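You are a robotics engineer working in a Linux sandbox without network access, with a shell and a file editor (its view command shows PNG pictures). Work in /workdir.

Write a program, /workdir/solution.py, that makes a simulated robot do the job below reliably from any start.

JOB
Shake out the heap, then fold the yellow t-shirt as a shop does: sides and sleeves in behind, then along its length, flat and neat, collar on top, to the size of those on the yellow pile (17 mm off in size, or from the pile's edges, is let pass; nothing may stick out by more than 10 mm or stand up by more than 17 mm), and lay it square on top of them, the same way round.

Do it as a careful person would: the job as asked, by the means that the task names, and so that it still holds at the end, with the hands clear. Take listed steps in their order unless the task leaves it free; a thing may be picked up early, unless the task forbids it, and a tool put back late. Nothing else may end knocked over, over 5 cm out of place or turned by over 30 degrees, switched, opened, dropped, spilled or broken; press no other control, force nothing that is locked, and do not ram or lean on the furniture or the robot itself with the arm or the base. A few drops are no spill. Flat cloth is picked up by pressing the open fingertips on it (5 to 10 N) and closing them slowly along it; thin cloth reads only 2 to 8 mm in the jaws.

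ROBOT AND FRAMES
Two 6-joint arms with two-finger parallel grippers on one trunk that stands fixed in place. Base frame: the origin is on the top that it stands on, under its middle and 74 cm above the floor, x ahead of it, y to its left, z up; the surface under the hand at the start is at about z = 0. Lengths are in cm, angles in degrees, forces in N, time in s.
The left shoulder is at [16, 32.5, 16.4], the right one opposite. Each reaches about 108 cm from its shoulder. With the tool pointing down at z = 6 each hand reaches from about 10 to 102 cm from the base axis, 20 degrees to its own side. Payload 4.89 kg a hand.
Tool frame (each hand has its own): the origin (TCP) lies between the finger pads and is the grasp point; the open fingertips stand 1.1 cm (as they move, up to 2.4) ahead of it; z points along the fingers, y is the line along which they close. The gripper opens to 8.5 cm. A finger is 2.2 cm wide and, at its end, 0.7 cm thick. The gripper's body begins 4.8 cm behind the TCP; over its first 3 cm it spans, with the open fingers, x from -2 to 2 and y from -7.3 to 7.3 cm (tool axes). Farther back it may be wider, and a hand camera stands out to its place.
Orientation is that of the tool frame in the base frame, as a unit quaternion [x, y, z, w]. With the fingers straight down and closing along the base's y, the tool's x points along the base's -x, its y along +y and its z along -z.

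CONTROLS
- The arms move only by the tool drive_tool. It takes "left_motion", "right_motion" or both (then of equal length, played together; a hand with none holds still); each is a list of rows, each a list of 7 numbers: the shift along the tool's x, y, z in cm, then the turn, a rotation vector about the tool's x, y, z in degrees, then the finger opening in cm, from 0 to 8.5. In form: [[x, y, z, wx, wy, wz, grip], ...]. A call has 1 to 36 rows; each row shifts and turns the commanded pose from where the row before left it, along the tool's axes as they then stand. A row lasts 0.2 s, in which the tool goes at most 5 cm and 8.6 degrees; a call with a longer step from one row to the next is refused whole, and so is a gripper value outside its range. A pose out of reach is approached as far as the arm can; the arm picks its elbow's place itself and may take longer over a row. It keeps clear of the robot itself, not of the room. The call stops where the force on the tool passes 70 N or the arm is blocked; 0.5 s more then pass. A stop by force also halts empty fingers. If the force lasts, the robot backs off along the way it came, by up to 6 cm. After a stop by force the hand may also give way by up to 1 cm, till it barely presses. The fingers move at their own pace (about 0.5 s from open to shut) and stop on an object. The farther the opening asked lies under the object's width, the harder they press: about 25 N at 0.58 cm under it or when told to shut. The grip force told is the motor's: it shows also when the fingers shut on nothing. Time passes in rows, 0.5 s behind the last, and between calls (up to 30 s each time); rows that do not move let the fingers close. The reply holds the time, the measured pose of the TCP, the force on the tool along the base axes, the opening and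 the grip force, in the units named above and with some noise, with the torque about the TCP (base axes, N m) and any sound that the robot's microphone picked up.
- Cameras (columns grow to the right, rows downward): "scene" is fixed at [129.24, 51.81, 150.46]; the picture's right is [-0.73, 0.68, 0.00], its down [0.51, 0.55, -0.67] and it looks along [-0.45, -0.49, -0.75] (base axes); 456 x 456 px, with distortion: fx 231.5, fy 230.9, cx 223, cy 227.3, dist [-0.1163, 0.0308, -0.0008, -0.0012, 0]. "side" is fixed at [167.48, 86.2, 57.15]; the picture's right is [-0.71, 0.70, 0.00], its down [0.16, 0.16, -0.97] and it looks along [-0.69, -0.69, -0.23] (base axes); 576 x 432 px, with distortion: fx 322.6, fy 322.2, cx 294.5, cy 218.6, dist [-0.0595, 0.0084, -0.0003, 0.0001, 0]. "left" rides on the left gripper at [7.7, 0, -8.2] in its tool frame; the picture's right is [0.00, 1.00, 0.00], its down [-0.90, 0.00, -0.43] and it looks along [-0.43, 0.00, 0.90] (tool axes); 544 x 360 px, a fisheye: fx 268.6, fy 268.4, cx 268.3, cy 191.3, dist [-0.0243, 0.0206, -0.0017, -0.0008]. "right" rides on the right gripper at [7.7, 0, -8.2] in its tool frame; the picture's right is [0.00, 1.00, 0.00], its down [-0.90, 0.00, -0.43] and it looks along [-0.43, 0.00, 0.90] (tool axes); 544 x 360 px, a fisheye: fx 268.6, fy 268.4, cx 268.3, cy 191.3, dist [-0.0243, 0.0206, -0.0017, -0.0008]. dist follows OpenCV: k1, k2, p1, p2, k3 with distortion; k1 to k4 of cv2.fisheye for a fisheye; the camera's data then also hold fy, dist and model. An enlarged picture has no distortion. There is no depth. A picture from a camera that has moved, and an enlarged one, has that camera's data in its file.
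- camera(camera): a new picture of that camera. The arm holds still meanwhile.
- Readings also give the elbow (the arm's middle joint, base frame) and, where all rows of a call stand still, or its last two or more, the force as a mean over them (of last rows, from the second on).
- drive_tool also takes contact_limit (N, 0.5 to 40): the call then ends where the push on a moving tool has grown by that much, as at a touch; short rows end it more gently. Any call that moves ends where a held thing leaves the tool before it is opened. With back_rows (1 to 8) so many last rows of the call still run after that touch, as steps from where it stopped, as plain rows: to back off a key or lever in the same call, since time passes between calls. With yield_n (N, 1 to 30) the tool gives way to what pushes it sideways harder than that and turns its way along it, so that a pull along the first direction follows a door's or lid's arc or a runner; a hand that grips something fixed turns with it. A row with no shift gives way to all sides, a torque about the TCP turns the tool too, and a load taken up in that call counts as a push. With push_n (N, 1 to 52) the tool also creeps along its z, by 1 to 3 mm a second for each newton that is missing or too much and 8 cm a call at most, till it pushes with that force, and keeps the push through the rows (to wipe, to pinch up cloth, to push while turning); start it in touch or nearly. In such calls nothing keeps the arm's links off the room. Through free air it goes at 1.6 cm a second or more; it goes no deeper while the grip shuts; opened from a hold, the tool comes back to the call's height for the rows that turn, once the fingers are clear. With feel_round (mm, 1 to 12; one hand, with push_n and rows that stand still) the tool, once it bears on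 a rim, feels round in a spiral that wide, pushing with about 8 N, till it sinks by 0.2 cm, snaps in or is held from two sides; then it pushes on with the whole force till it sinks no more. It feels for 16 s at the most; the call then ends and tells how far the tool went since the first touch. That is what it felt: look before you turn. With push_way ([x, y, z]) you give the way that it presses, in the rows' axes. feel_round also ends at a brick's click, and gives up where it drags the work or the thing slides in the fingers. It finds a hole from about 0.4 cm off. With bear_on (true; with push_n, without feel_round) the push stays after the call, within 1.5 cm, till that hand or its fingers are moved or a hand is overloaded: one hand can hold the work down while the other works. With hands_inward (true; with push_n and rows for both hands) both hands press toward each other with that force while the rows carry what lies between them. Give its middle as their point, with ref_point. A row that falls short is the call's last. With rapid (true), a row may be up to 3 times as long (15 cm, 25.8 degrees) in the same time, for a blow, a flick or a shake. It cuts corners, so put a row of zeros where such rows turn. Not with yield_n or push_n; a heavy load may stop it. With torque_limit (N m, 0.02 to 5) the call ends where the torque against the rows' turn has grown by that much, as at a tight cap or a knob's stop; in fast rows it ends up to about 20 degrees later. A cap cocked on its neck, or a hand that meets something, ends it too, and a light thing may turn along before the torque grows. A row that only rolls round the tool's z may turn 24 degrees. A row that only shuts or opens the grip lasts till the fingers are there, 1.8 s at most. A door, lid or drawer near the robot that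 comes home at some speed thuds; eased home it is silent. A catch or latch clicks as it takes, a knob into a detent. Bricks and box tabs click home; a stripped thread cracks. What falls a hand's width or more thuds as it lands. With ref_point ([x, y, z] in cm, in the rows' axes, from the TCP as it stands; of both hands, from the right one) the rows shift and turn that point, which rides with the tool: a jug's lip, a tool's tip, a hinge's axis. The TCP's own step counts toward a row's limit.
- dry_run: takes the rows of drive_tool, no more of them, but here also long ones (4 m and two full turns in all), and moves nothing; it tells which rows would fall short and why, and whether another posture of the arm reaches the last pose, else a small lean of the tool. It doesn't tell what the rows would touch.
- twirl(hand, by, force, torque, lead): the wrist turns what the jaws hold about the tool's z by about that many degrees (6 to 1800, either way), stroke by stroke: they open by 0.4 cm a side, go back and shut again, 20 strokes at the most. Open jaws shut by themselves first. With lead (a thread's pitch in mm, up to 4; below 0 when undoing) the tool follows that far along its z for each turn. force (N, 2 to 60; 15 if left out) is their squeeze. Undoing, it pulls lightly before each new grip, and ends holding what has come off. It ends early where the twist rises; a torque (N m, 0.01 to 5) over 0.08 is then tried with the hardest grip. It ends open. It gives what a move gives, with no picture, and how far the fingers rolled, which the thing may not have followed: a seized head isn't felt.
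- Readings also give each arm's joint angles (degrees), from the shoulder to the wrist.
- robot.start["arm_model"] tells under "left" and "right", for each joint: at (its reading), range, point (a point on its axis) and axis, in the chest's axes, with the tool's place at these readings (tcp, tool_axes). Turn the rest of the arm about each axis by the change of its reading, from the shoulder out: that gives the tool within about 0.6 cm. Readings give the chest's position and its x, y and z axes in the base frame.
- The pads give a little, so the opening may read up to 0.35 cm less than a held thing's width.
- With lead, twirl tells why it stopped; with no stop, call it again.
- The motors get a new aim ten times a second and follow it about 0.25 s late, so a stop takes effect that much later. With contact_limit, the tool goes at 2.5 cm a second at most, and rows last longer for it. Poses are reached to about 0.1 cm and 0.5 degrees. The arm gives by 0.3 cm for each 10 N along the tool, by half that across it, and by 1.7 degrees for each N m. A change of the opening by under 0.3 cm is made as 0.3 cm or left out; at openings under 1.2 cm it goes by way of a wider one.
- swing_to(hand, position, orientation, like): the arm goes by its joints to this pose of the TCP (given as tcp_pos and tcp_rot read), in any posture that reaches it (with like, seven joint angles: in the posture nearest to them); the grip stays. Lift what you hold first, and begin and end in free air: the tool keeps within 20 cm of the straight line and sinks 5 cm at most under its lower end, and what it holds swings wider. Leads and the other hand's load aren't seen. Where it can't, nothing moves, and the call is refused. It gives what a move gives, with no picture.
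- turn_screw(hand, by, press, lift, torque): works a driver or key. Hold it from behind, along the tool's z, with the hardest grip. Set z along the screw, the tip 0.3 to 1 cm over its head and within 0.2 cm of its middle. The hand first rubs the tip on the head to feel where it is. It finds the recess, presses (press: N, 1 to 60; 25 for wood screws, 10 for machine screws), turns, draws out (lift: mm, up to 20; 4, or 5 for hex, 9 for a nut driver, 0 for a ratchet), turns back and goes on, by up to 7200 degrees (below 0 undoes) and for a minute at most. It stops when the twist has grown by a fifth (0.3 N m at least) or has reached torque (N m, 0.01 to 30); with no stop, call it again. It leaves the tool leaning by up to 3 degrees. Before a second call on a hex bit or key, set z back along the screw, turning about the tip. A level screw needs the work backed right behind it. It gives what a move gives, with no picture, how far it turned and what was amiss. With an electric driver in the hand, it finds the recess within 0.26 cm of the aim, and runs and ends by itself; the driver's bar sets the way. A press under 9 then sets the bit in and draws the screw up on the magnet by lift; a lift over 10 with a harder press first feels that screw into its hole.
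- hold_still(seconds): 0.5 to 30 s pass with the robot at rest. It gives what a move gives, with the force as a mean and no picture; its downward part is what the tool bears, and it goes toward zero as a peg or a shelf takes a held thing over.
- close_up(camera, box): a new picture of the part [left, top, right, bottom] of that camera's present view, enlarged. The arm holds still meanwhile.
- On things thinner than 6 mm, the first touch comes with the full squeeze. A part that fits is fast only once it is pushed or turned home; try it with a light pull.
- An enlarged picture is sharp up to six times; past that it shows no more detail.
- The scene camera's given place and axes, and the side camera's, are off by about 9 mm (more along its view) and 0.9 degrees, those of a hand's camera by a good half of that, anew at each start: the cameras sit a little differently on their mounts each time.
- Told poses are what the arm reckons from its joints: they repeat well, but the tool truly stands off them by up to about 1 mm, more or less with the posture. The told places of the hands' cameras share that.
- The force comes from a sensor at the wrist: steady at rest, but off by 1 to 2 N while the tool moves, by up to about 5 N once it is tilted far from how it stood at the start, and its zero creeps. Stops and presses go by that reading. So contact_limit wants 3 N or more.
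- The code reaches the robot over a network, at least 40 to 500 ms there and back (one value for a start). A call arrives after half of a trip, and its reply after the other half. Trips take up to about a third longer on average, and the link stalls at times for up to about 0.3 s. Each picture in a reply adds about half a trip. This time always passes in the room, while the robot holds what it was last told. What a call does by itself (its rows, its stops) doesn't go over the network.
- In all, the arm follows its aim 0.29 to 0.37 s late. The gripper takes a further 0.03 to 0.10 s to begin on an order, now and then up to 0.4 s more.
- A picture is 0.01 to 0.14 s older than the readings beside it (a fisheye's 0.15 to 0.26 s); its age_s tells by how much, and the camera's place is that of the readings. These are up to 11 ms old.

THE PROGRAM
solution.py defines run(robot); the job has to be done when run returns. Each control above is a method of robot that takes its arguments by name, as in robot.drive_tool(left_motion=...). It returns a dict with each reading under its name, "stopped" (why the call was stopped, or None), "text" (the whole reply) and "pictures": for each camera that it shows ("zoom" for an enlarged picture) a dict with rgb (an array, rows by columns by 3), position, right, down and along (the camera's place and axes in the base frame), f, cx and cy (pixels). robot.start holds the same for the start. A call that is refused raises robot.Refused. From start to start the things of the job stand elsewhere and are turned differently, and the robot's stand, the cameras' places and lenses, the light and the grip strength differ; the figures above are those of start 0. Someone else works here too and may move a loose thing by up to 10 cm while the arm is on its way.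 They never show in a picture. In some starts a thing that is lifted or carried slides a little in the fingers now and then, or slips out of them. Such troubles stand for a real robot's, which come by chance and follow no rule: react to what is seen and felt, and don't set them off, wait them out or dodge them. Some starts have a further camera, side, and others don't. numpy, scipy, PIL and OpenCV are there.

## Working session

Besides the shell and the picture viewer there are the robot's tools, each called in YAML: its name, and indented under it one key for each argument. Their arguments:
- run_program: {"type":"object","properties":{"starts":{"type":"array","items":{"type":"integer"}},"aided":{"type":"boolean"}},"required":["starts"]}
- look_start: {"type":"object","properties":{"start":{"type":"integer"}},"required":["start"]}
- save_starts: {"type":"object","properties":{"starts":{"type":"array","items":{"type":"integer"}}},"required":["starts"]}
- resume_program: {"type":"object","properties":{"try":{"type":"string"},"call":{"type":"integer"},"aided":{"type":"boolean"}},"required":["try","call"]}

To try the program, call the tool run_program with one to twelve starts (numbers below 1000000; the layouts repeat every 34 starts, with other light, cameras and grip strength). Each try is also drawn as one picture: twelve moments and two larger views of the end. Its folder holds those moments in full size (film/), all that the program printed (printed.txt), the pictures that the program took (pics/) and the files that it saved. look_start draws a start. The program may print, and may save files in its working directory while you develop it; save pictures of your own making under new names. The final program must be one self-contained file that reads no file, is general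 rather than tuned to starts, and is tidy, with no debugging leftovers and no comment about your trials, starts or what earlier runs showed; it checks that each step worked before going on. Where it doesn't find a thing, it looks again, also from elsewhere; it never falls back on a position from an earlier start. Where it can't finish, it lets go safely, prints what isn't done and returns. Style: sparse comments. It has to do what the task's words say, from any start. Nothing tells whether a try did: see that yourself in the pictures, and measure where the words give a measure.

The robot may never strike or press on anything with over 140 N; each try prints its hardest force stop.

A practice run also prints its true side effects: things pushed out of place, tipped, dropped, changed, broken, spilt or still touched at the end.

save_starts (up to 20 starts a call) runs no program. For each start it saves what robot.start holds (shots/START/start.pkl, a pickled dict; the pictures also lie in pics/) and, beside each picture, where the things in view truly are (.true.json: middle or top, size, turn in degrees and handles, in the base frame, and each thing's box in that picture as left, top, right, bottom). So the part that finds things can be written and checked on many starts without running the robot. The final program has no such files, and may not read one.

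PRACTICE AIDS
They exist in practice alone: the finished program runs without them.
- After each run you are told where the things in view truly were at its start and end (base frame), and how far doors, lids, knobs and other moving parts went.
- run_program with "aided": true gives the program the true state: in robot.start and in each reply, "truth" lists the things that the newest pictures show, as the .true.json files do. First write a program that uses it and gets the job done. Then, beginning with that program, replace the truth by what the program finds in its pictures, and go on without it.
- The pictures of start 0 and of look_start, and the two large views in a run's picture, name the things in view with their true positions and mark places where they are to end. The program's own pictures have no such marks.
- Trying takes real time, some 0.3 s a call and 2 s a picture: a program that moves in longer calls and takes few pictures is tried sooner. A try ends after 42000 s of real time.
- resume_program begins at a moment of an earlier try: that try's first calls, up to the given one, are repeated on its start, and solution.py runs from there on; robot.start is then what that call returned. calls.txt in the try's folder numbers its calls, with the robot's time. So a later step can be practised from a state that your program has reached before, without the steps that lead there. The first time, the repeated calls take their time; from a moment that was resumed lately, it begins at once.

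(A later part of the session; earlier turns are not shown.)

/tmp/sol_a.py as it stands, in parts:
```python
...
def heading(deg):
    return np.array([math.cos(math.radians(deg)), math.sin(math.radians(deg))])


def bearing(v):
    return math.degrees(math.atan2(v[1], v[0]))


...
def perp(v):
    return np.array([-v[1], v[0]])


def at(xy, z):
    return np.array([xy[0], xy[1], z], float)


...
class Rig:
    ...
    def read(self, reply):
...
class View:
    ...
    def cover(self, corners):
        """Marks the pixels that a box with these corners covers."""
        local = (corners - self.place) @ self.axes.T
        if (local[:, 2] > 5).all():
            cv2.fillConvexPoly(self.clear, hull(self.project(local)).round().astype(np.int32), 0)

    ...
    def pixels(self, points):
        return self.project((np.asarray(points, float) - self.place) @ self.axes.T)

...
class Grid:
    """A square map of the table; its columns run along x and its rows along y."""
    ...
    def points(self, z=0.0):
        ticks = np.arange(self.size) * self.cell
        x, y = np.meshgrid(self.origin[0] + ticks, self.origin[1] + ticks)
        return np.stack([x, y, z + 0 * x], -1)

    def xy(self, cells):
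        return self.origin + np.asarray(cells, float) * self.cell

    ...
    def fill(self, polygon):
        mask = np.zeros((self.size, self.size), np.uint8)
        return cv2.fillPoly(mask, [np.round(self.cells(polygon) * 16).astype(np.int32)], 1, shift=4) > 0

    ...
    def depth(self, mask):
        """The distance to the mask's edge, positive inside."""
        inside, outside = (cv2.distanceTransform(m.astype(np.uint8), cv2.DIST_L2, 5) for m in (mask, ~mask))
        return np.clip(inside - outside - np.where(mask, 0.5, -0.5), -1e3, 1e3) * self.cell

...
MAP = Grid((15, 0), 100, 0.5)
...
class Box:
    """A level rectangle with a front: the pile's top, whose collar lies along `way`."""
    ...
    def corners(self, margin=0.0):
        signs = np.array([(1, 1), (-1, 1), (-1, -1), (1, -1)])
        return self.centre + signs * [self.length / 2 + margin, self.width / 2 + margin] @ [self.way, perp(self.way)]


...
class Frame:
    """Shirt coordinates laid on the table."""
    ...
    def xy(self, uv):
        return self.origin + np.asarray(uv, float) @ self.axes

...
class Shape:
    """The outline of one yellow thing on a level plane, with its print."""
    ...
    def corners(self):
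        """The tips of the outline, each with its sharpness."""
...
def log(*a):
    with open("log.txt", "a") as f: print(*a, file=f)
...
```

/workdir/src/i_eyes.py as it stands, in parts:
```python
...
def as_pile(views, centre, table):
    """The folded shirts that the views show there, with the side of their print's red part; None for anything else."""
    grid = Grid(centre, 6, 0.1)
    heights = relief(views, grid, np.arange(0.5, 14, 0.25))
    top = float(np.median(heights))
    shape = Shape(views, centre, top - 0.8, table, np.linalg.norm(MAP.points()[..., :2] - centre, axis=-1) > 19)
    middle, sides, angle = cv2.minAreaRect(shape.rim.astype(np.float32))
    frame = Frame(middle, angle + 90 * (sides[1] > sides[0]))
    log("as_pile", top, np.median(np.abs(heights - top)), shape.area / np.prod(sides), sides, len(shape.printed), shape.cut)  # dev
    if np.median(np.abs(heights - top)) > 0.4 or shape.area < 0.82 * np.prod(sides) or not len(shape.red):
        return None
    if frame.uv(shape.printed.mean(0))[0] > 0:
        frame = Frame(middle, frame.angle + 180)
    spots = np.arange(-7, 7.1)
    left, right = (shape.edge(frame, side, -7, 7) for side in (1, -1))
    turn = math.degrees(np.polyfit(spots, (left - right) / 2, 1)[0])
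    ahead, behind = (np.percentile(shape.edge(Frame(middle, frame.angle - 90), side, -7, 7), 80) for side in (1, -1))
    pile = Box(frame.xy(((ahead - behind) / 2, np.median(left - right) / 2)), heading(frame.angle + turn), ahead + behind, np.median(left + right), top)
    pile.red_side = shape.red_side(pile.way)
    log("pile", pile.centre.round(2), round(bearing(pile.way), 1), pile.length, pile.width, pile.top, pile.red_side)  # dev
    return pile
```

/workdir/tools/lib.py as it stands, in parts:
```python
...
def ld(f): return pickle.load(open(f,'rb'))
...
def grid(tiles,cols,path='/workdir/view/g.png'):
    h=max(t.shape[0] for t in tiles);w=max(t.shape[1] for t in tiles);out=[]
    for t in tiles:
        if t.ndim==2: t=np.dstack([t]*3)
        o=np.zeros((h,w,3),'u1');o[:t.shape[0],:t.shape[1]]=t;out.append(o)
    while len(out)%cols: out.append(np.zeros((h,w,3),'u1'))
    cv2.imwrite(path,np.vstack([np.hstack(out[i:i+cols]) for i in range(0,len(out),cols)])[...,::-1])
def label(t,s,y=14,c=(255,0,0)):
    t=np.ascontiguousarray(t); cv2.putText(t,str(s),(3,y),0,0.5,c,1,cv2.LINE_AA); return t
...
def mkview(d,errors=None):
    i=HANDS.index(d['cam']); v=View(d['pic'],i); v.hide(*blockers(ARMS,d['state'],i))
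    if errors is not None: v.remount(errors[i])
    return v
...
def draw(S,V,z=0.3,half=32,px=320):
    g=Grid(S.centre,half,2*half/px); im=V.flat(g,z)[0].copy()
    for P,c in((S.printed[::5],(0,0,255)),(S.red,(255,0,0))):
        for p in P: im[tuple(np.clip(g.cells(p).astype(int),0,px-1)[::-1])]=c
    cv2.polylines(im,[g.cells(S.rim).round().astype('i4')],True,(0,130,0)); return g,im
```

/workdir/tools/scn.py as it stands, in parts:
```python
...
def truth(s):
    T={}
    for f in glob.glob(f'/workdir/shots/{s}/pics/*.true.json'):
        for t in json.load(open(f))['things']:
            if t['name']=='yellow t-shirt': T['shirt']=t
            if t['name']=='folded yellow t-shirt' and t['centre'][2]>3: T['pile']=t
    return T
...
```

View /workdir/view/g.png

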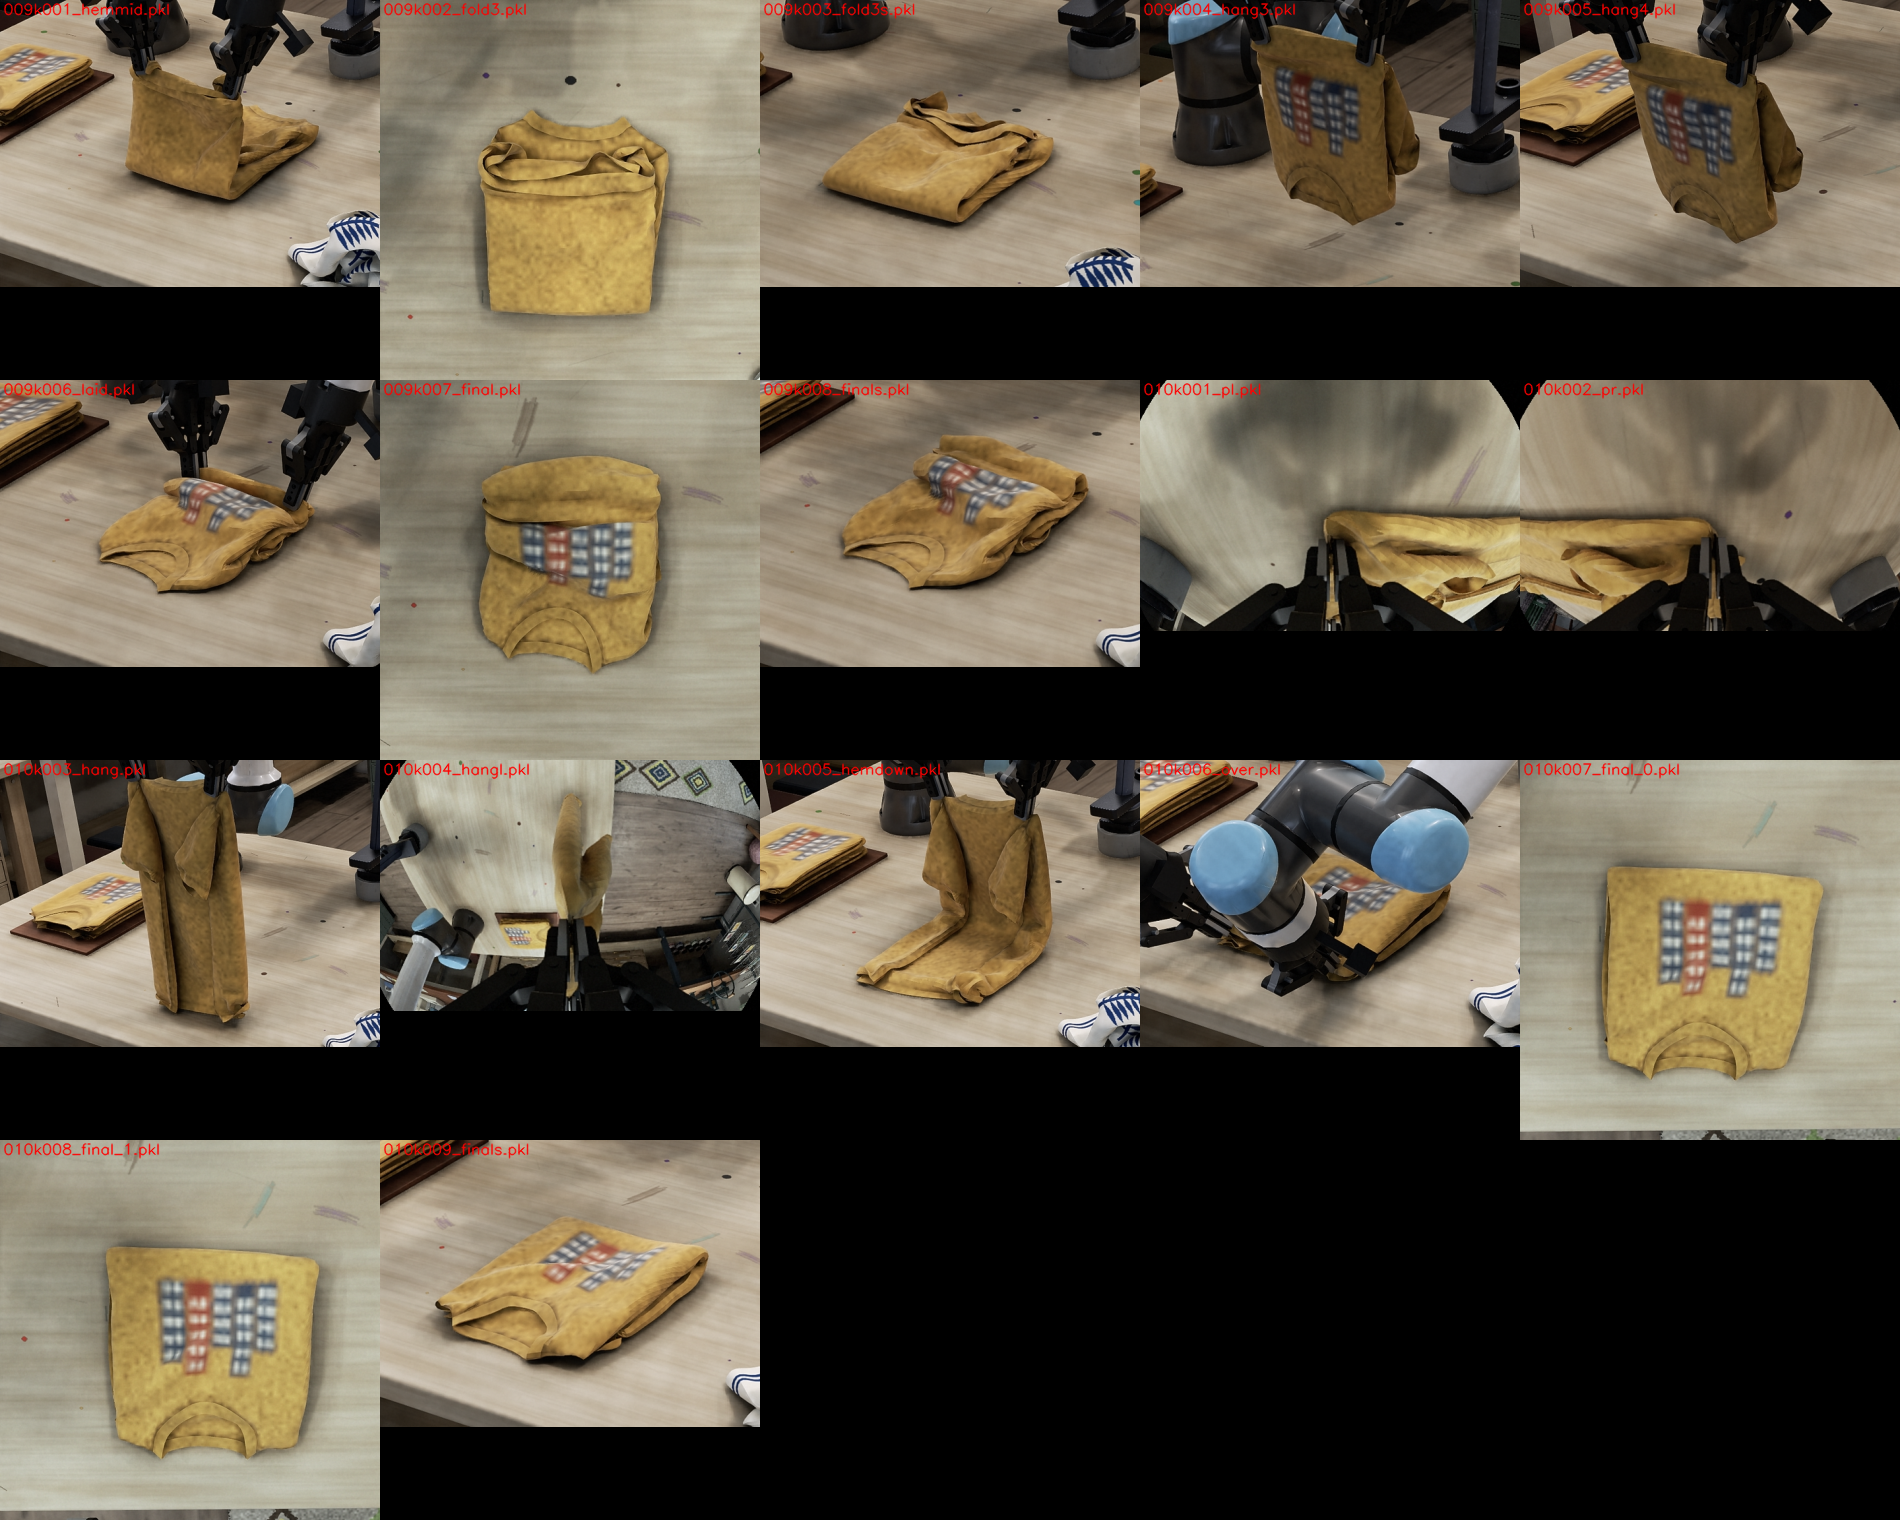

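```bash
cd /workdir; cat > /tmp/p3.py <<'E'
exec(open('/workdir/tools/lib.py').read())
T=[]
for f in ('012_start9/k015','012_start3/k015','012_start6/k015','012_start7/k017','012_start10/k017','012_start14/k013'):
    d=ld(glob.glob(f'runs/{f}*')[0]); v=mkview(d,d['errors']); t=[x for x in d['truth'] if x['name']=='yellow t-shirt'][0]
    oc=np.array(t['own_corners'])[:,:2]; h=oc[:2].mean(0); a=bearing(perp(oc[0]-oc[1])); a+=180*((h-t['neck'][:2])@heading(a)<0)
    g=Grid((0,0),27,0.1); P=g.points()[...,:2]; xy=Frame(h-20*heading(a),a).xy(P); uv=v.pixels(np.dstack([xy,0.5+0*xy[...,0]])).astype('f4')
    im=cv2.remap(v.rgb,uv,None,cv2.INTER_CUBIC)
    for k in range(0,540,50): im[:8,k]=(255,0,0)
    T.append(label(im,f,30))
grid(T,3)
E
python3 /tmp/p3.py; for s in 7 10 14; do echo "=== $s"; grep -v "survey\|moved\|  .*shirt\|stretched\|shaken\|released\|^ " runs/012_start$s/log.txt | sed 's/np.float64//g; s/np.float32//g' | tail -n +7| cut -c1-220; done; python3 -c "
import pickle
print([i for i in range(34) if 'side' in pickle.load(open(f'/workdir/shots/{i}/start.pkl','rb'))['pictures']])"
```

```text
=== 7
shape [11.  18.1] area 294 cut 0.0 red 0
hem [45.3 14.2] 165.4 miss 1.54 top 25.5 reach 17.2 -7.5 armpits [0. 0.] face 1 0.0
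plan tips 16.8 (180, 90) lay [35. 21.] 90 1 pinch [[[9.2, 7.2, 2.4, 256.0, 2.4, 9.7, 0.0], [15.4, 28.6, 2.4, 346.0, 34.0, -8.5, 0.0]]]
press [0.6 0.5] t=82.0 real=523 l:[9.28, 7.09, 2.74] F[0.0, 0.1, 0.3] w3.01 r:[15.5, 28.55, 2.88] F[0.3, 0.0, -1.4] w2.94 
press [6.  4.2] t=83.1 real=553 l:[9.31, 7.08, 2.67] F[-0.1, 0.4, 5.7] w3.01 r:[15.48, 28.54, 2.73] F[-0.6, -0.5, 2.3] w3.01 
press [2.9 7.6] t=84.2 real=583 l:[9.31, 7.09, 2.69] F[0.1, -0.1, 2.6] w3.01 r:[15.47, 28.52, 2.72] F[0.1, 0.4, 5.7] w2.94 
press [2.2 1.8] t=85.2 real=611 l:[9.31, 7.08, 2.68] F[-0.1, 0.5, 1.9] w3.01 r:[15.47, 28.52, 2.76] F[0.0, 0.0, -0.1] w2.94 stopped in row 1 (left hand): the force on the tool changed by as much as was asked; the command
press [5.2 4.5] t=86.2 real=645 l:[9.31, 7.08, 2.66] F[-0.3, 1.0, 4.9] w3.01 r:[15.49, 28.52, 2.73] F[-0.8, -0.2, 2.6] w2.94 
pinched t=89.6 real=780 l:[9.29, 7.09, 2.71] F[-1.0, -0.6, 7.1] w0.29 r:[15.53, 28.49, 2.77] F[-0.6, 0.2, 3.6] w0.26 
gap 43.2
shape [34.6  5.5] area 1114 cut 0.026 red 701
shape [34.4  5.1] area 1095 cut 0.02 red 576
hem [35.4 29.7] 267.5 miss 0.11 top 8.1 reach 22.9 -22.1 armpits [15.1 16. ] face -1 -0.6107771457767655
plan hem 13.8 (0, 0) lay [17.  7.] 165 -1 pinch [[[47.8, -10.1, 2.4, -182.4, 10.0, -0.4, 0.0], [19.6, -8.9, 2.4, -2.4, -5.0, 0.2, 0.0]]]
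press [-0.4  0.5] t=137.9 real=1618 l:[47.78, -10.1, 2.7] F[-0.2, 0.6, 0.0] w3.52 r:[19.64, -8.93, 2.67] F[-0.1, 0.2, 0.5] w3.49 
press [5.  5.3] t=139.0 real=1640 l:[47.82, -10.11, 2.59] F[-1.0, 1.5, 5.4] w3.55 r:[19.69, -8.86, 2.55] F[-0.9, 0.0, 5.3] w3.52 
pinched t=146.8 real=1820 l:[47.86, -10.12, 2.68] F[-1.1, 1.0, 7.8] w0.7 r:[19.64, -8.92, 2.74] F[0.1, -0.7, 1.5] w0.32 
gap 29.8
shape [33.5  4.1] area 1409 cut 0.0 red 0
hem [53.1 -0.3] 166.5 miss 0.2 top -2.3 reach 22.8 -22.5 armpits [16.1 15.6] face 1 0.0
side 1 frame [52.9 -0.9] 165.6 edge [12.2 17.3 20.9 22.3 22.2 21.2 20.3 19.4 15.8 15.9 15.9 15.9 15.9 15.8
fold [[8.6, 21.1], [39.7, 14.7]] 4.5 [[[10.8, -5.3, 2.4, 165.6, 9.7, -2.5, 0.0], [39.4, -19.2, 2.4, 165.6, 9.7, -2.5, 0.0]]] [[13.5, 5.9, 3.8, 165.6, 9.8, 18.1, 0.0], [45.5, 4.7, 3.6, 165.6, 17.1, 26.6, 0.0]]
press [1.2 1.4] t=184.5 real=2330 l:[10.9, -5.35, 2.76] F[0.1, 0.2, 1.5] w2.5 r:[39.44, -19.16, 2.77] F[0.0, 0.0, 0.7] w2.5 
press [7.3 8.9] t=185.6 real=2372 l:[10.9, -5.38, 2.71] F[-1.2, 1.0, 7.6] w2.5 r:[39.47, -19.14, 2.72] F[-1.9, 0.3, 8.2] w2.5 
pinched t=193.4 real=2656 l:[10.91, -5.31, 2.73] F[0.2, 2.2, 8.7] w0.26 r:[39.52, -19.05, 2.72] F[-0.6, 1.0, 7.6] w0.48 
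shape [34.3  7.9] area 1087 cut 0.006 red 0
refit [(0.17), (1.63)]
side 1 frame [52.6 -1.2] 165.7 edge [8.1 8.1 8.5 8.6 8.6 8.5 8.5 8.5 8.6 8.6 8.8 8.9 8.9 9.1 9.1 9.1 8.9 8.9
side -1 frame [52.8 -0.3] 166.7 edge [13.2 16.2 21.2 22.4 21.3 20.4 19.5 18.7 15.2 15.3 15.3 15.3 15.3 15.2
fold [[8.0, -20.9], [39.7, -14.5]] 3.5 [[[49.9, 21.8, 2.5, -13.3, 14.6, -3.5, 0.0], [17.7, 23.0, 2.5, 166.7, 14.6, -3.5, 0.0]]] [[44.1, -1.7, 3.6, -13.3, 2.8, -31.5, 0.0], [14.2, 12.1, 3.6, 166.7, -10.6, -23.2, 0.0]]
press [1.2 2.7] t=218.6 real=2998 l:[49.99, 21.79, 2.85] F[-0.4, 1.0, 1.7] w2.5 r:[17.72, 23.0, 2.88] F[-0.1, -0.5, 1.7] w2.5 
press [6.3 5.3] t=219.9 real=3034 l:[50.05, 21.8, 2.75] F[-2.1, 0.6, 6.8] w2.5 r:[17.73, 23.0, 2.85] F[-0.6, -0.6, 4.3] w2.5 
pinched t=227.5 real=3351 l:[50.13, 21.76, 2.78] F[0.5, 0.2, 7.9] w0.58 r:[17.71, 23.01, 2.86] F[-0.7, -0.3, 3.4] w0.51 
shape [33.   4.6] area 767 cut 0.0 red 0
refit [(0.12), (1.62)]
side -1 frame [52.7 -0.5] 165.4 edge [8.  8.3 8.9 8.8 8.9 8.9 9.1 9.  9.1 9.1 9.1 9.1 9.1 9.1 9.  9.1 9.1 9.
strip [52.7 -0.7] 165.0 [17.2 18.1 18.1 18.1 18.1 18.1 18.2 18.2 18.2 18.3 18.3 18.4 18.3 18.3
as_pile 3.813093602657318 0.11855113133788109 0.9408373899716179 (18.804336547851562, 22.74271011352539) 4405 0.0
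pile [41.84 36.61] 123.2 22.687238964282542 18.471516797477875 3.813093602657318 -2.65120985122779
stack 43.9 [[2.6, 6.8], [2.6, -6.7]] 16.9 [[[54.2, 5.8, 2.8, -105.0, 2.6, 9.7, 0.0], [50.7, -7.2, 2.8, 75.0, -2.6, -9.7, 0.0]]] [[43.5, 46.8, 7.9, -146.8, 24.9, -1.6, 0.0], [32.2, 39.7, 8.0, 33.2, 1.3, -11.1, 0.0]]
press [0.1 0.4] t=258.5 real=3773 l:[54.22, 5.83, 3.17] F[0.3, -0.1, 0.0] w3.49 r:[50.65, -7.19, 3.12] F[0.0, 0.6, 0.1] w3.49 
press [0.3 1.9] t=259.6 real=3808 l:[54.23, 5.84, 2.89] F[0.2, 0.3, 0.2] w3.49 r:[50.72, -7.27, 2.9] F[0.0, 1.0, 1.6] w3.49 
press [4.2 3.7] t=260.7 real=3835 l:[54.25, 5.82, 2.68] F[-0.4, -0.2, 4.1] w3.49 r:[50.72, -7.27, 2.82] F[-0.1, 1.0, 3.4] w3.52 
press [5.1 4.9] t=261.8 real=3884 l:[54.26, 5.81, 2.67] F[-0.5, -0.6, 5.0] w3.52 r:[50.73, -7.27, 2.8] F[-0.3, 0.8, 4.6] w3.52 
pinched t=264.8 real=4003 l:[54.27, 5.72, 2.75] F[0.2, -0.6, 6.5] w0.32 r:[50.68, -7.16, 2.88] F[-0.4, 2.2, 6.4] w0.19 
=== 10
shape [11.  18.3] area 291 cut 0.0 red 0
hem [-24.6  17.9] 7.8 miss 1.41 top 26.2 reach 7.2 -16.3 armpits [0. 0.] face 1 0.0
plan tips 24.0 (180, 90) lay [35. 18.] 75 1 pinch [[[9.3, 7.4, 2.4, 255.8, 2.4, 9.7, 0.0], [15.4, 28.6, 2.4, 345.8, 33.9, -8.6, 0.0]]]
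press [ 0.3 -0.1] t=69.5 real=380 l:[9.27, 7.39, 2.72] F[0.3, 0.2, 1.4] w3.04 r:[15.42, 28.58, 2.82] F[0.6, 0.0, -0.5] w3.04 
press [4.1 4.3] t=70.5 real=399 l:[9.27, 7.36, 2.67] F[0.5, 0.2, 5.2] w3.04 r:[15.4, 28.55, 2.73] F[-0.1, -0.6, 3.9] w3.08 
press [4.4 1.2] t=71.6 real=420 l:[9.29, 7.34, 2.66] F[-0.1, 1.1, 5.5] w3.04 r:[15.4, 28.55, 2.76] F[0.7, -0.4, 0.8] w3.04 stopped in row 1 (left hand): the force on the tool changed by as much as was asked; the commande
press [1.9 7.2] t=72.7 real=448 l:[9.28, 7.35, 2.68] F[0.1, 0.2, 3.0] w3.04 r:[15.41, 28.56, 2.71] F[-0.5, -1.2, 6.8] w3.08 
press [7.3 7.2] t=73.7 real=479 l:[9.29, 7.35, 2.65] F[0.4, 0.6, 8.4] w3.08 r:[15.41, 28.56, 2.71] F[-0.6, -1.2, 6.8] w3.08 
pinched t=81.1 real=805 l:[9.31, 7.41, 2.71] F[-0.3, 2.0, 8.7] w0.36 r:[15.45, 28.59, 2.77] F[1.0, -0.4, 6.2] w0.2 
gap 47.0
shape [31.   4.7] area 1087 cut 0.028 red 680
shape [31.   4.3] area 1087 cut 0.024 red 654
hem [38.1 28. ] 252.7 miss 0.16 top 8.6 reach 24.5 -24.1 armpits [15.6 16.5] face -1 -2.071729800285304
plan hem 25.5 (0, 0) lay [ 20. -21.] -105 1 pinch [[[13.8, -5.4, 2.5, -17.5, 23.8, -7.5, 0.0], [40.1, -13.7, 2.5, 162.5, 14.3, -4.5, 0.0]]]
press [-0.1  0.4] t=128.2 real=1583 l:[13.79, -5.41, 2.83] F[-0.1, 0.9, 0.8] w3.56 r:[40.05, -13.63, 2.81] F[0.3, -0.3, 0.3] w3.44 
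press [4.5 6.7] t=129.2 real=1601 l:[13.82, -5.48, 2.73] F[-1.2, 2.2, 5.4] w3.56 r:[40.08, -13.62, 2.69] F[-1.2, -1.2, 6.6] w3.44 
pinched t=132.0 real=1659 l:[13.95, -5.46, 2.84] F[1.6, 1.9, 8.8] w0.32 r:[40.15, -13.57, 2.79] F[-0.3, 1.2, 8.4] w0.32 
gap 30.4
shape [24.3 -4.4] area 1320 cut 0.0 red 0
hem [29.1 15.6] 257.4 miss 0.36 top -1.8 reach 17.7 -19.9 armpits [15.  13.5] face 1 0.0
side 1 frame [28.6 15.7] 258.5 edge [11.  15.9 16.5 16.9 17.3 17.8 18.  17.8 15.8 15.7 15.7 15.6 15.6 15.5
fold [[6.2, 15.5], [39.7, 14.5]] 4.1 [[[42.5, 6.5, 2.4, -101.5, 2.0, 9.8, 0.0], [34.8, -26.1, 2.4, 78.5, -1.0, -4.9, 0.0]]] [[29.1, 8.8, 3.6, -101.5, -29.4, 6.0, 0.0], [24.2, -23.1, 3.7, 78.5, -11.7, 17.7, 0.0]]
press [2.5 1.5] t=170.2 real=2252 l:[42.52, 6.52, 2.77] F[-0.7, -0.3, 1.7] w2.52 r:[34.86, -26.06, 2.64] F[-0.8, 0.3, 2.4] w2.48 
press [5.5 4.8] t=171.2 real=2297 l:[42.53, 6.51, 2.72] F[-0.8, -0.6, 4.7] w2.52 r:[34.87, -26.06, 2.6] F[-1.6, 0.5, 5.7] w2.48 
pinched t=179.2 real=2658 l:[42.5, 6.5, 2.73] F[-0.9, 0.0, 4.9] w0.36 r:[34.95, -26.05, 2.65] F[-1.0, 1.2, 2.7] w0.44 
shape [21.3 -3.8] area 1054 cut 0.0 red 0
refit [(0.2), (1.63)]
side 1 frame [29.7 15.1] 257.2 edge [7.2 7.6 7.8 8.4 8.5 8.  8.1 8.2 8.3 8.6 8.6 8.7 8.8 8.8 8.9 8.9 9.  8.8
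side -1 frame [28.5 15.4] 259.0 edge [13.  17.3 19.4 19.1 18.7 18.1 17.2 15.3 15.3 15.4 15.4 15.4 15.4 15.4
fold [[7.2, -18.2], [39.7, -14.2]] 4.2 [[[9.2, 11.8, 2.4, -101.0, 0.0, -0.0, 0.0], [6.9, -20.8, 2.5, 259.0, 2.9, 14.7, 0.0]]] [[28.0, 8.5, 3.5, -101.0, 31.4, 4.1, 0.0], [17.8, -23.3, 3.6, 259.0, 30.4, -0.8, 0.0]]
press [6.9 2.8] t=203.5 real=3024 l:[9.33, 11.76, 2.82] F[-0.7, 0.3, 6.8] w2.4 r:[6.85, -20.83, 2.8] F[1.0, 0.2, 2.7] w2.48 
press [7.1 6.4] t=204.5 real=3056 l:[9.33, 11.76, 2.82] F[-0.9, 0.1, 7.0] w2.4 r:[6.95, -20.8, 2.76] F[0.0, -0.4, 6.3] w2.48 
pinched t=212.1 real=3411 l:[9.3, 11.67, 2.8] F[0.0, -0.9, 6.6] w0.36 r:[6.94, -20.79, 2.77] F[2.3, 0.2, 6.9] w0.2 
shape [24.7 -4.7] area 801 cut 0.0 red 0
refit [(0.15), (1.63)]
side -1 frame [29.4 14.9] 257.5 edge [ 9.8  9.8 10.2 10.3 10.1 10.1 10.1 10.1 10.  10.  10.   9.9  9.8  9.7
strip [28.6 15.1] 258.8 [18.  18.6 19.3 19.7 19.3 18.8 19.  19.  19.2 19.3 19.2 19.2 19.1 19.
as_pile 3.924746047705412 0.15879756212234497 0.9376528716874893 (21.13373565673828, 22.61998176574707) 5287 0.0
pile [41.42 31.13] 136.1 22.534432262845556 20.945233651186527 3.924746047705412 -3.4300781306557653
stack 43.8 [[2.6, 7.0], [2.6, -7.3]] 13.7 [[[21.4, 16.2, 2.8, -11.2, 0.0, 0.0, 0.0], [35.4, 13.5, 2.8, 168.8, 9.8, -1.9, 0.0]]] [[40.4, 42.1, 8.1, -133.9, -0.1, 7.1, 0.0], [31.6, 31.8, 8.0, 46.1, 14.3, -6.8, 0.0]]
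press [0.2 1.4] t=242.4 real=3755 l:[21.4, 16.23, 2.96] F[-1.0, 0.4, 0.7] w3.48 r:[35.48, 13.42, 3.13] F[0.6, 0.2, 0.9] w3.6 
press [2.4 2.9] t=243.4 real=3794 l:[21.42, 16.22, 2.72] F[-0.6, 0.3, 2.9] w3.48 r:[35.43, 13.49, 2.86] F[0.9, -0.5, 2.4] w3.64 
press [5.4 4.7] t=244.4 real=3826 l:[21.43, 16.21, 2.67] F[-0.4, 0.6, 5.9] w3.48 r:[35.44, 13.48, 2.81] F[0.3, -0.5, 4.2] w3.64 
pinched t=251.9 real=4167 l:[21.56, 16.18, 2.74] F[-0.3, -2.2, 9.5] w0.48 r:[35.44, 13.51, 2.9] F[0.2, -1.4, 7.0] w0.0 
shape [24.7 -4. ] area 797 cut 0.0 red 0
stack 43.1 [[3.0, 7.1], [3.0, -7.4]] 13.7 [[[21.0, 16.2, 2.8, -10.7, 0.0, 0.0, 0.0], [35.3, 13.5, 2.8, 169.3, 9.8, -1.9, 0.0]]] [[40.5, 42.2, 8.1, -133.9, -0.1, 7.1, 0.0], [31.5, 31.7, 8.0, 46.1, 14.3, -6.8, 0.0]]
press [0.1 1.2] t=270.9 real=4289 l:[20.96, 16.27, 2.93] F[-0.4, -0.5, 0.4] w3.48 r:[35.35, 13.49, 3.11] F[0.2, 0.1, 0.3] w3.48 
press [3.  2.6] t=271.9 real=4330 l:[21.03, 16.28, 2.71] F[-1.8, -0.1, 3.3] w3.48 r:[35.34, 13.5, 2.87] F[0.4, 0.6, 1.7] w3.48 
press [5.9 5.2] t=272.9 real=4387 l:[21.02, 16.25, 2.67] F[-1.8, 1.1, 6.2] w3.48 r:[35.36, 13.5, 2.79] F[0.5, 0.2, 4.3] w3.48 
pinched t=285.0 real=4876 l:[21.13, 16.19, 2.77] F[-1.3, -0.3, 9.3] w0.52 r:[35.31, 13.57, 2.92] F[-0.8, 0.4, 6.8] w0.44 
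=== 14
shape [ 34.  -11.3] area 284 cut 0.0 red 0
hem [ 11.4 -37.5] 41.8 miss 1.39 top 25.7 reach 16.3 -7.4 armpits [0. 0.] face 1 0.0
plan tips 9.3 (0, 0) lay [ 35. -23.] -90 1 pinch [[[29.3, -1.6, 2.4, -59.9, -5.0, 8.6, 0.0], [40.1, -20.2, 2.4, 120.1, 5.0, -8.6, 0.0]]]
press [1.2 0.8] t=74.0 real=431 l:[29.26, -1.62, 2.8] F[-0.1, -1.1, 1.8] w2.93 r:[40.07, -20.21, 2.74] F[-0.9, -0.3, 1.6] w3.04 
press [7.4 5.8] t=74.9 real=452 l:[29.29, -1.62, 2.74] F[-0.4, 0.5, 8.0] w2.96 r:[40.1, -20.17, 2.63] F[-1.4, 0.7, 6.6] w3.04 
pinched t=82.2 real=745 l:[29.29, -1.74, 2.79] F[-0.3, -2.2, 9.7] w0.51 r:[40.19, -20.17, 2.7] F[-0.6, 0.9, 8.9] w0.55 
gap 45.1
shape [ 32.5 -12.8] area 951 cut 0.0 red 380
hem [ 31.6 -39.2] 87.6 miss 0.49 top 13.1 reach 22.3 -23.7 armpits [20.8 20.5] face -1 -3.348173211361214
plan hem 6.5 (180, 0) lay [53. -7.] -15 1 pinch [[[45.6, -1.3, 2.4, -2.7, 10.0, -0.5, 0.0], [19.8, -0.0, 2.4, -2.7, 5.0, -0.2, 0.0]]]
press [0.3 0.3] t=122.7 real=1595 l:[45.72, -1.23, 2.74] F[0.2, -0.3, 0.0] w3.55 r:[19.79, -0.0, 2.67] F[-0.2, 0.4, 0.7] w3.55 
press [4.5 5.5] t=123.6 real=1616 l:[45.67, -1.27, 2.63] F[0.8, 0.6, 4.2] w3.55 r:[19.82, 0.01, 2.56] F[-0.8, -0.1, 5.9] w3.59 
pinched t=131.4 real=1804 l:[45.76, -1.35, 2.76] F[-0.1, -1.6, 6.6] w0.76 r:[19.91, 0.01, 2.68] F[0.9, -1.8, 8.1] w0.68 
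gap 28.6
shape [36.2 -1.6] area 1279 cut 0.0 red 626
hem [15.5  4.9] -16.2 miss 0.2 top 1.3 reach 19.3 -23.2 armpits [14.8 19.5] face -1 -2.2045521479631462
plan hem 13.4 (180, 0) lay [42. 16.] 75 -1 pinch [[[57.0, 7.6, 2.4, 74.0, 2.8, 9.6, 0.0], [49.2, -19.6, 2.4, 74.0, -2.8, -9.6, 0.0]]]
press [0.7 2. ] t=162.0 real=2252 l:[57.0, 7.59, 2.71] F[-0.4, -0.1, 0.4] w3.51 r:[49.19, -19.68, 2.74] F[0.0, 0.2, 2.9] w3.55 
press [5.  4.4] t=162.9 real=2298 l:[57.0, 7.61, 2.65] F[-0.3, -0.5, 4.7] w3.51 r:[49.2, -19.68, 2.69] F[-0.2, 0.6, 5.3] w3.55 
pinched t=170.7 real=2601 l:[57.0, 7.58, 2.72] F[-0.6, 1.3, 6.6] w0.44 r:[49.29, -19.64, 2.84] F[1.5, 0.1, 7.7] w0.72 
gap 29.1
TROUBLE dev budget
[0, 1, 2, 3, 4, 5, 6, 7, 8, 9, 10, 11, 12, 13, 14, 15, 16, 17, 18, 19, 20, 21, 22, 23, 24, 25, 26, 27, 28, 29, 30, 31, 32, 33]
```

View /workdir/view/g.png

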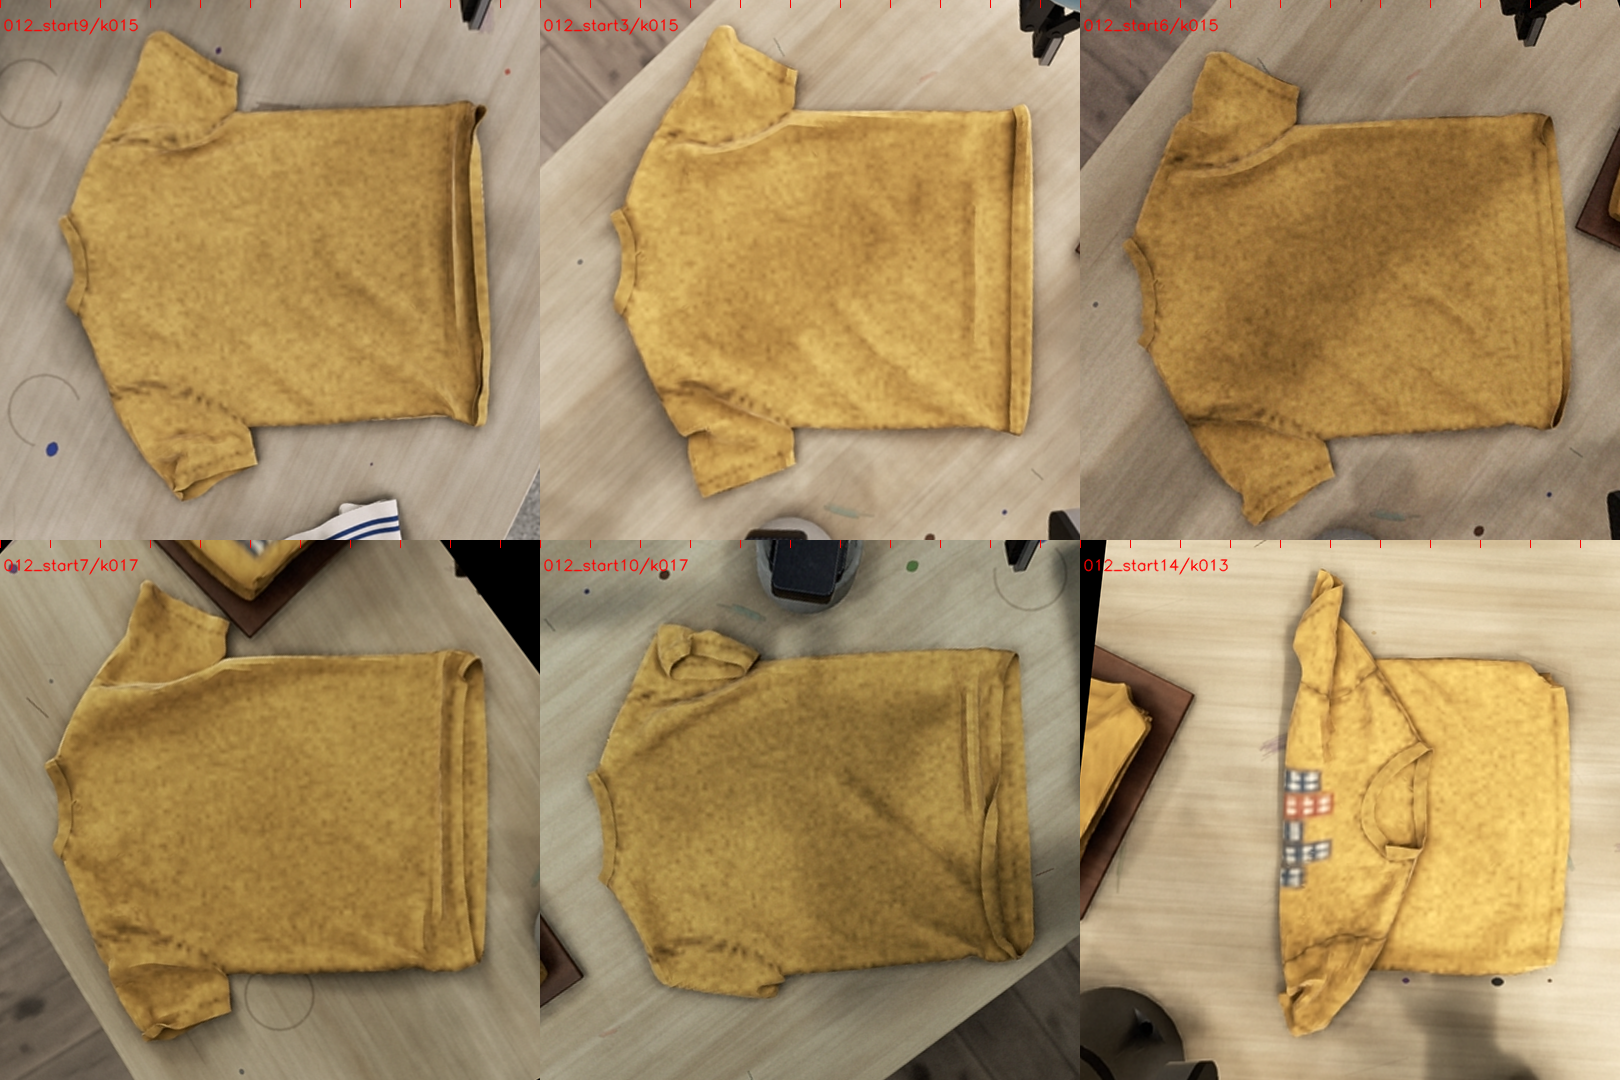

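```bash
cd /workdir; cat > /tmp/p4.py <<'E'
exec(open('/workdir/tools/scn.py').read())
T=[]
def views(run,s,k): 
    D=[ld(glob.glob(f'runs/{run}_start{s}/k{n:03d}*')[0]) for n in (k,k+1)]; return [mkview(d,d['errors']) for d in D],D[0]
def table(s):
    for l in open(f'runs/012_start{s}/log.txt'):
        if l.startswith('table'): return MAP.depth(MAP.fill(np.array(eval(l[l.index('[['):]))))
for s,k in ((14,13),(9,13),(1,13),(7,15),(10,23),(6,21)):
    V,d=views('012',s,k); tb=table(s); P=truth(s)['pile']; pile=Box(np.array(P['centre'][:2]),heading(P['yaw']+90),22.9,18.9,5)
    if k<20:
        c=[x for x in d['truth'] if x['name']=='yellow t-shirt'][0]['centre'][:2]; z=.5; sh=np.zeros_like(tb)
        for v in V: v.cover(np.array([at(q,h) for q in pile.corners(1.2) for h in (0,5)]))
    else: c=pile.centre; z=3.5; sh=np.linalg.norm(MAP.points()[...,:2]-c,axis=-1)>19
    for v in V:
        S=Shape([v],c,z,tb,sh); g,im=draw(S,v,z,28,330); T.append(label(im,f'{s} {k}'))
grid(T,6)
E
python3 /tmp/p4.py
```

```text
(no output)
```

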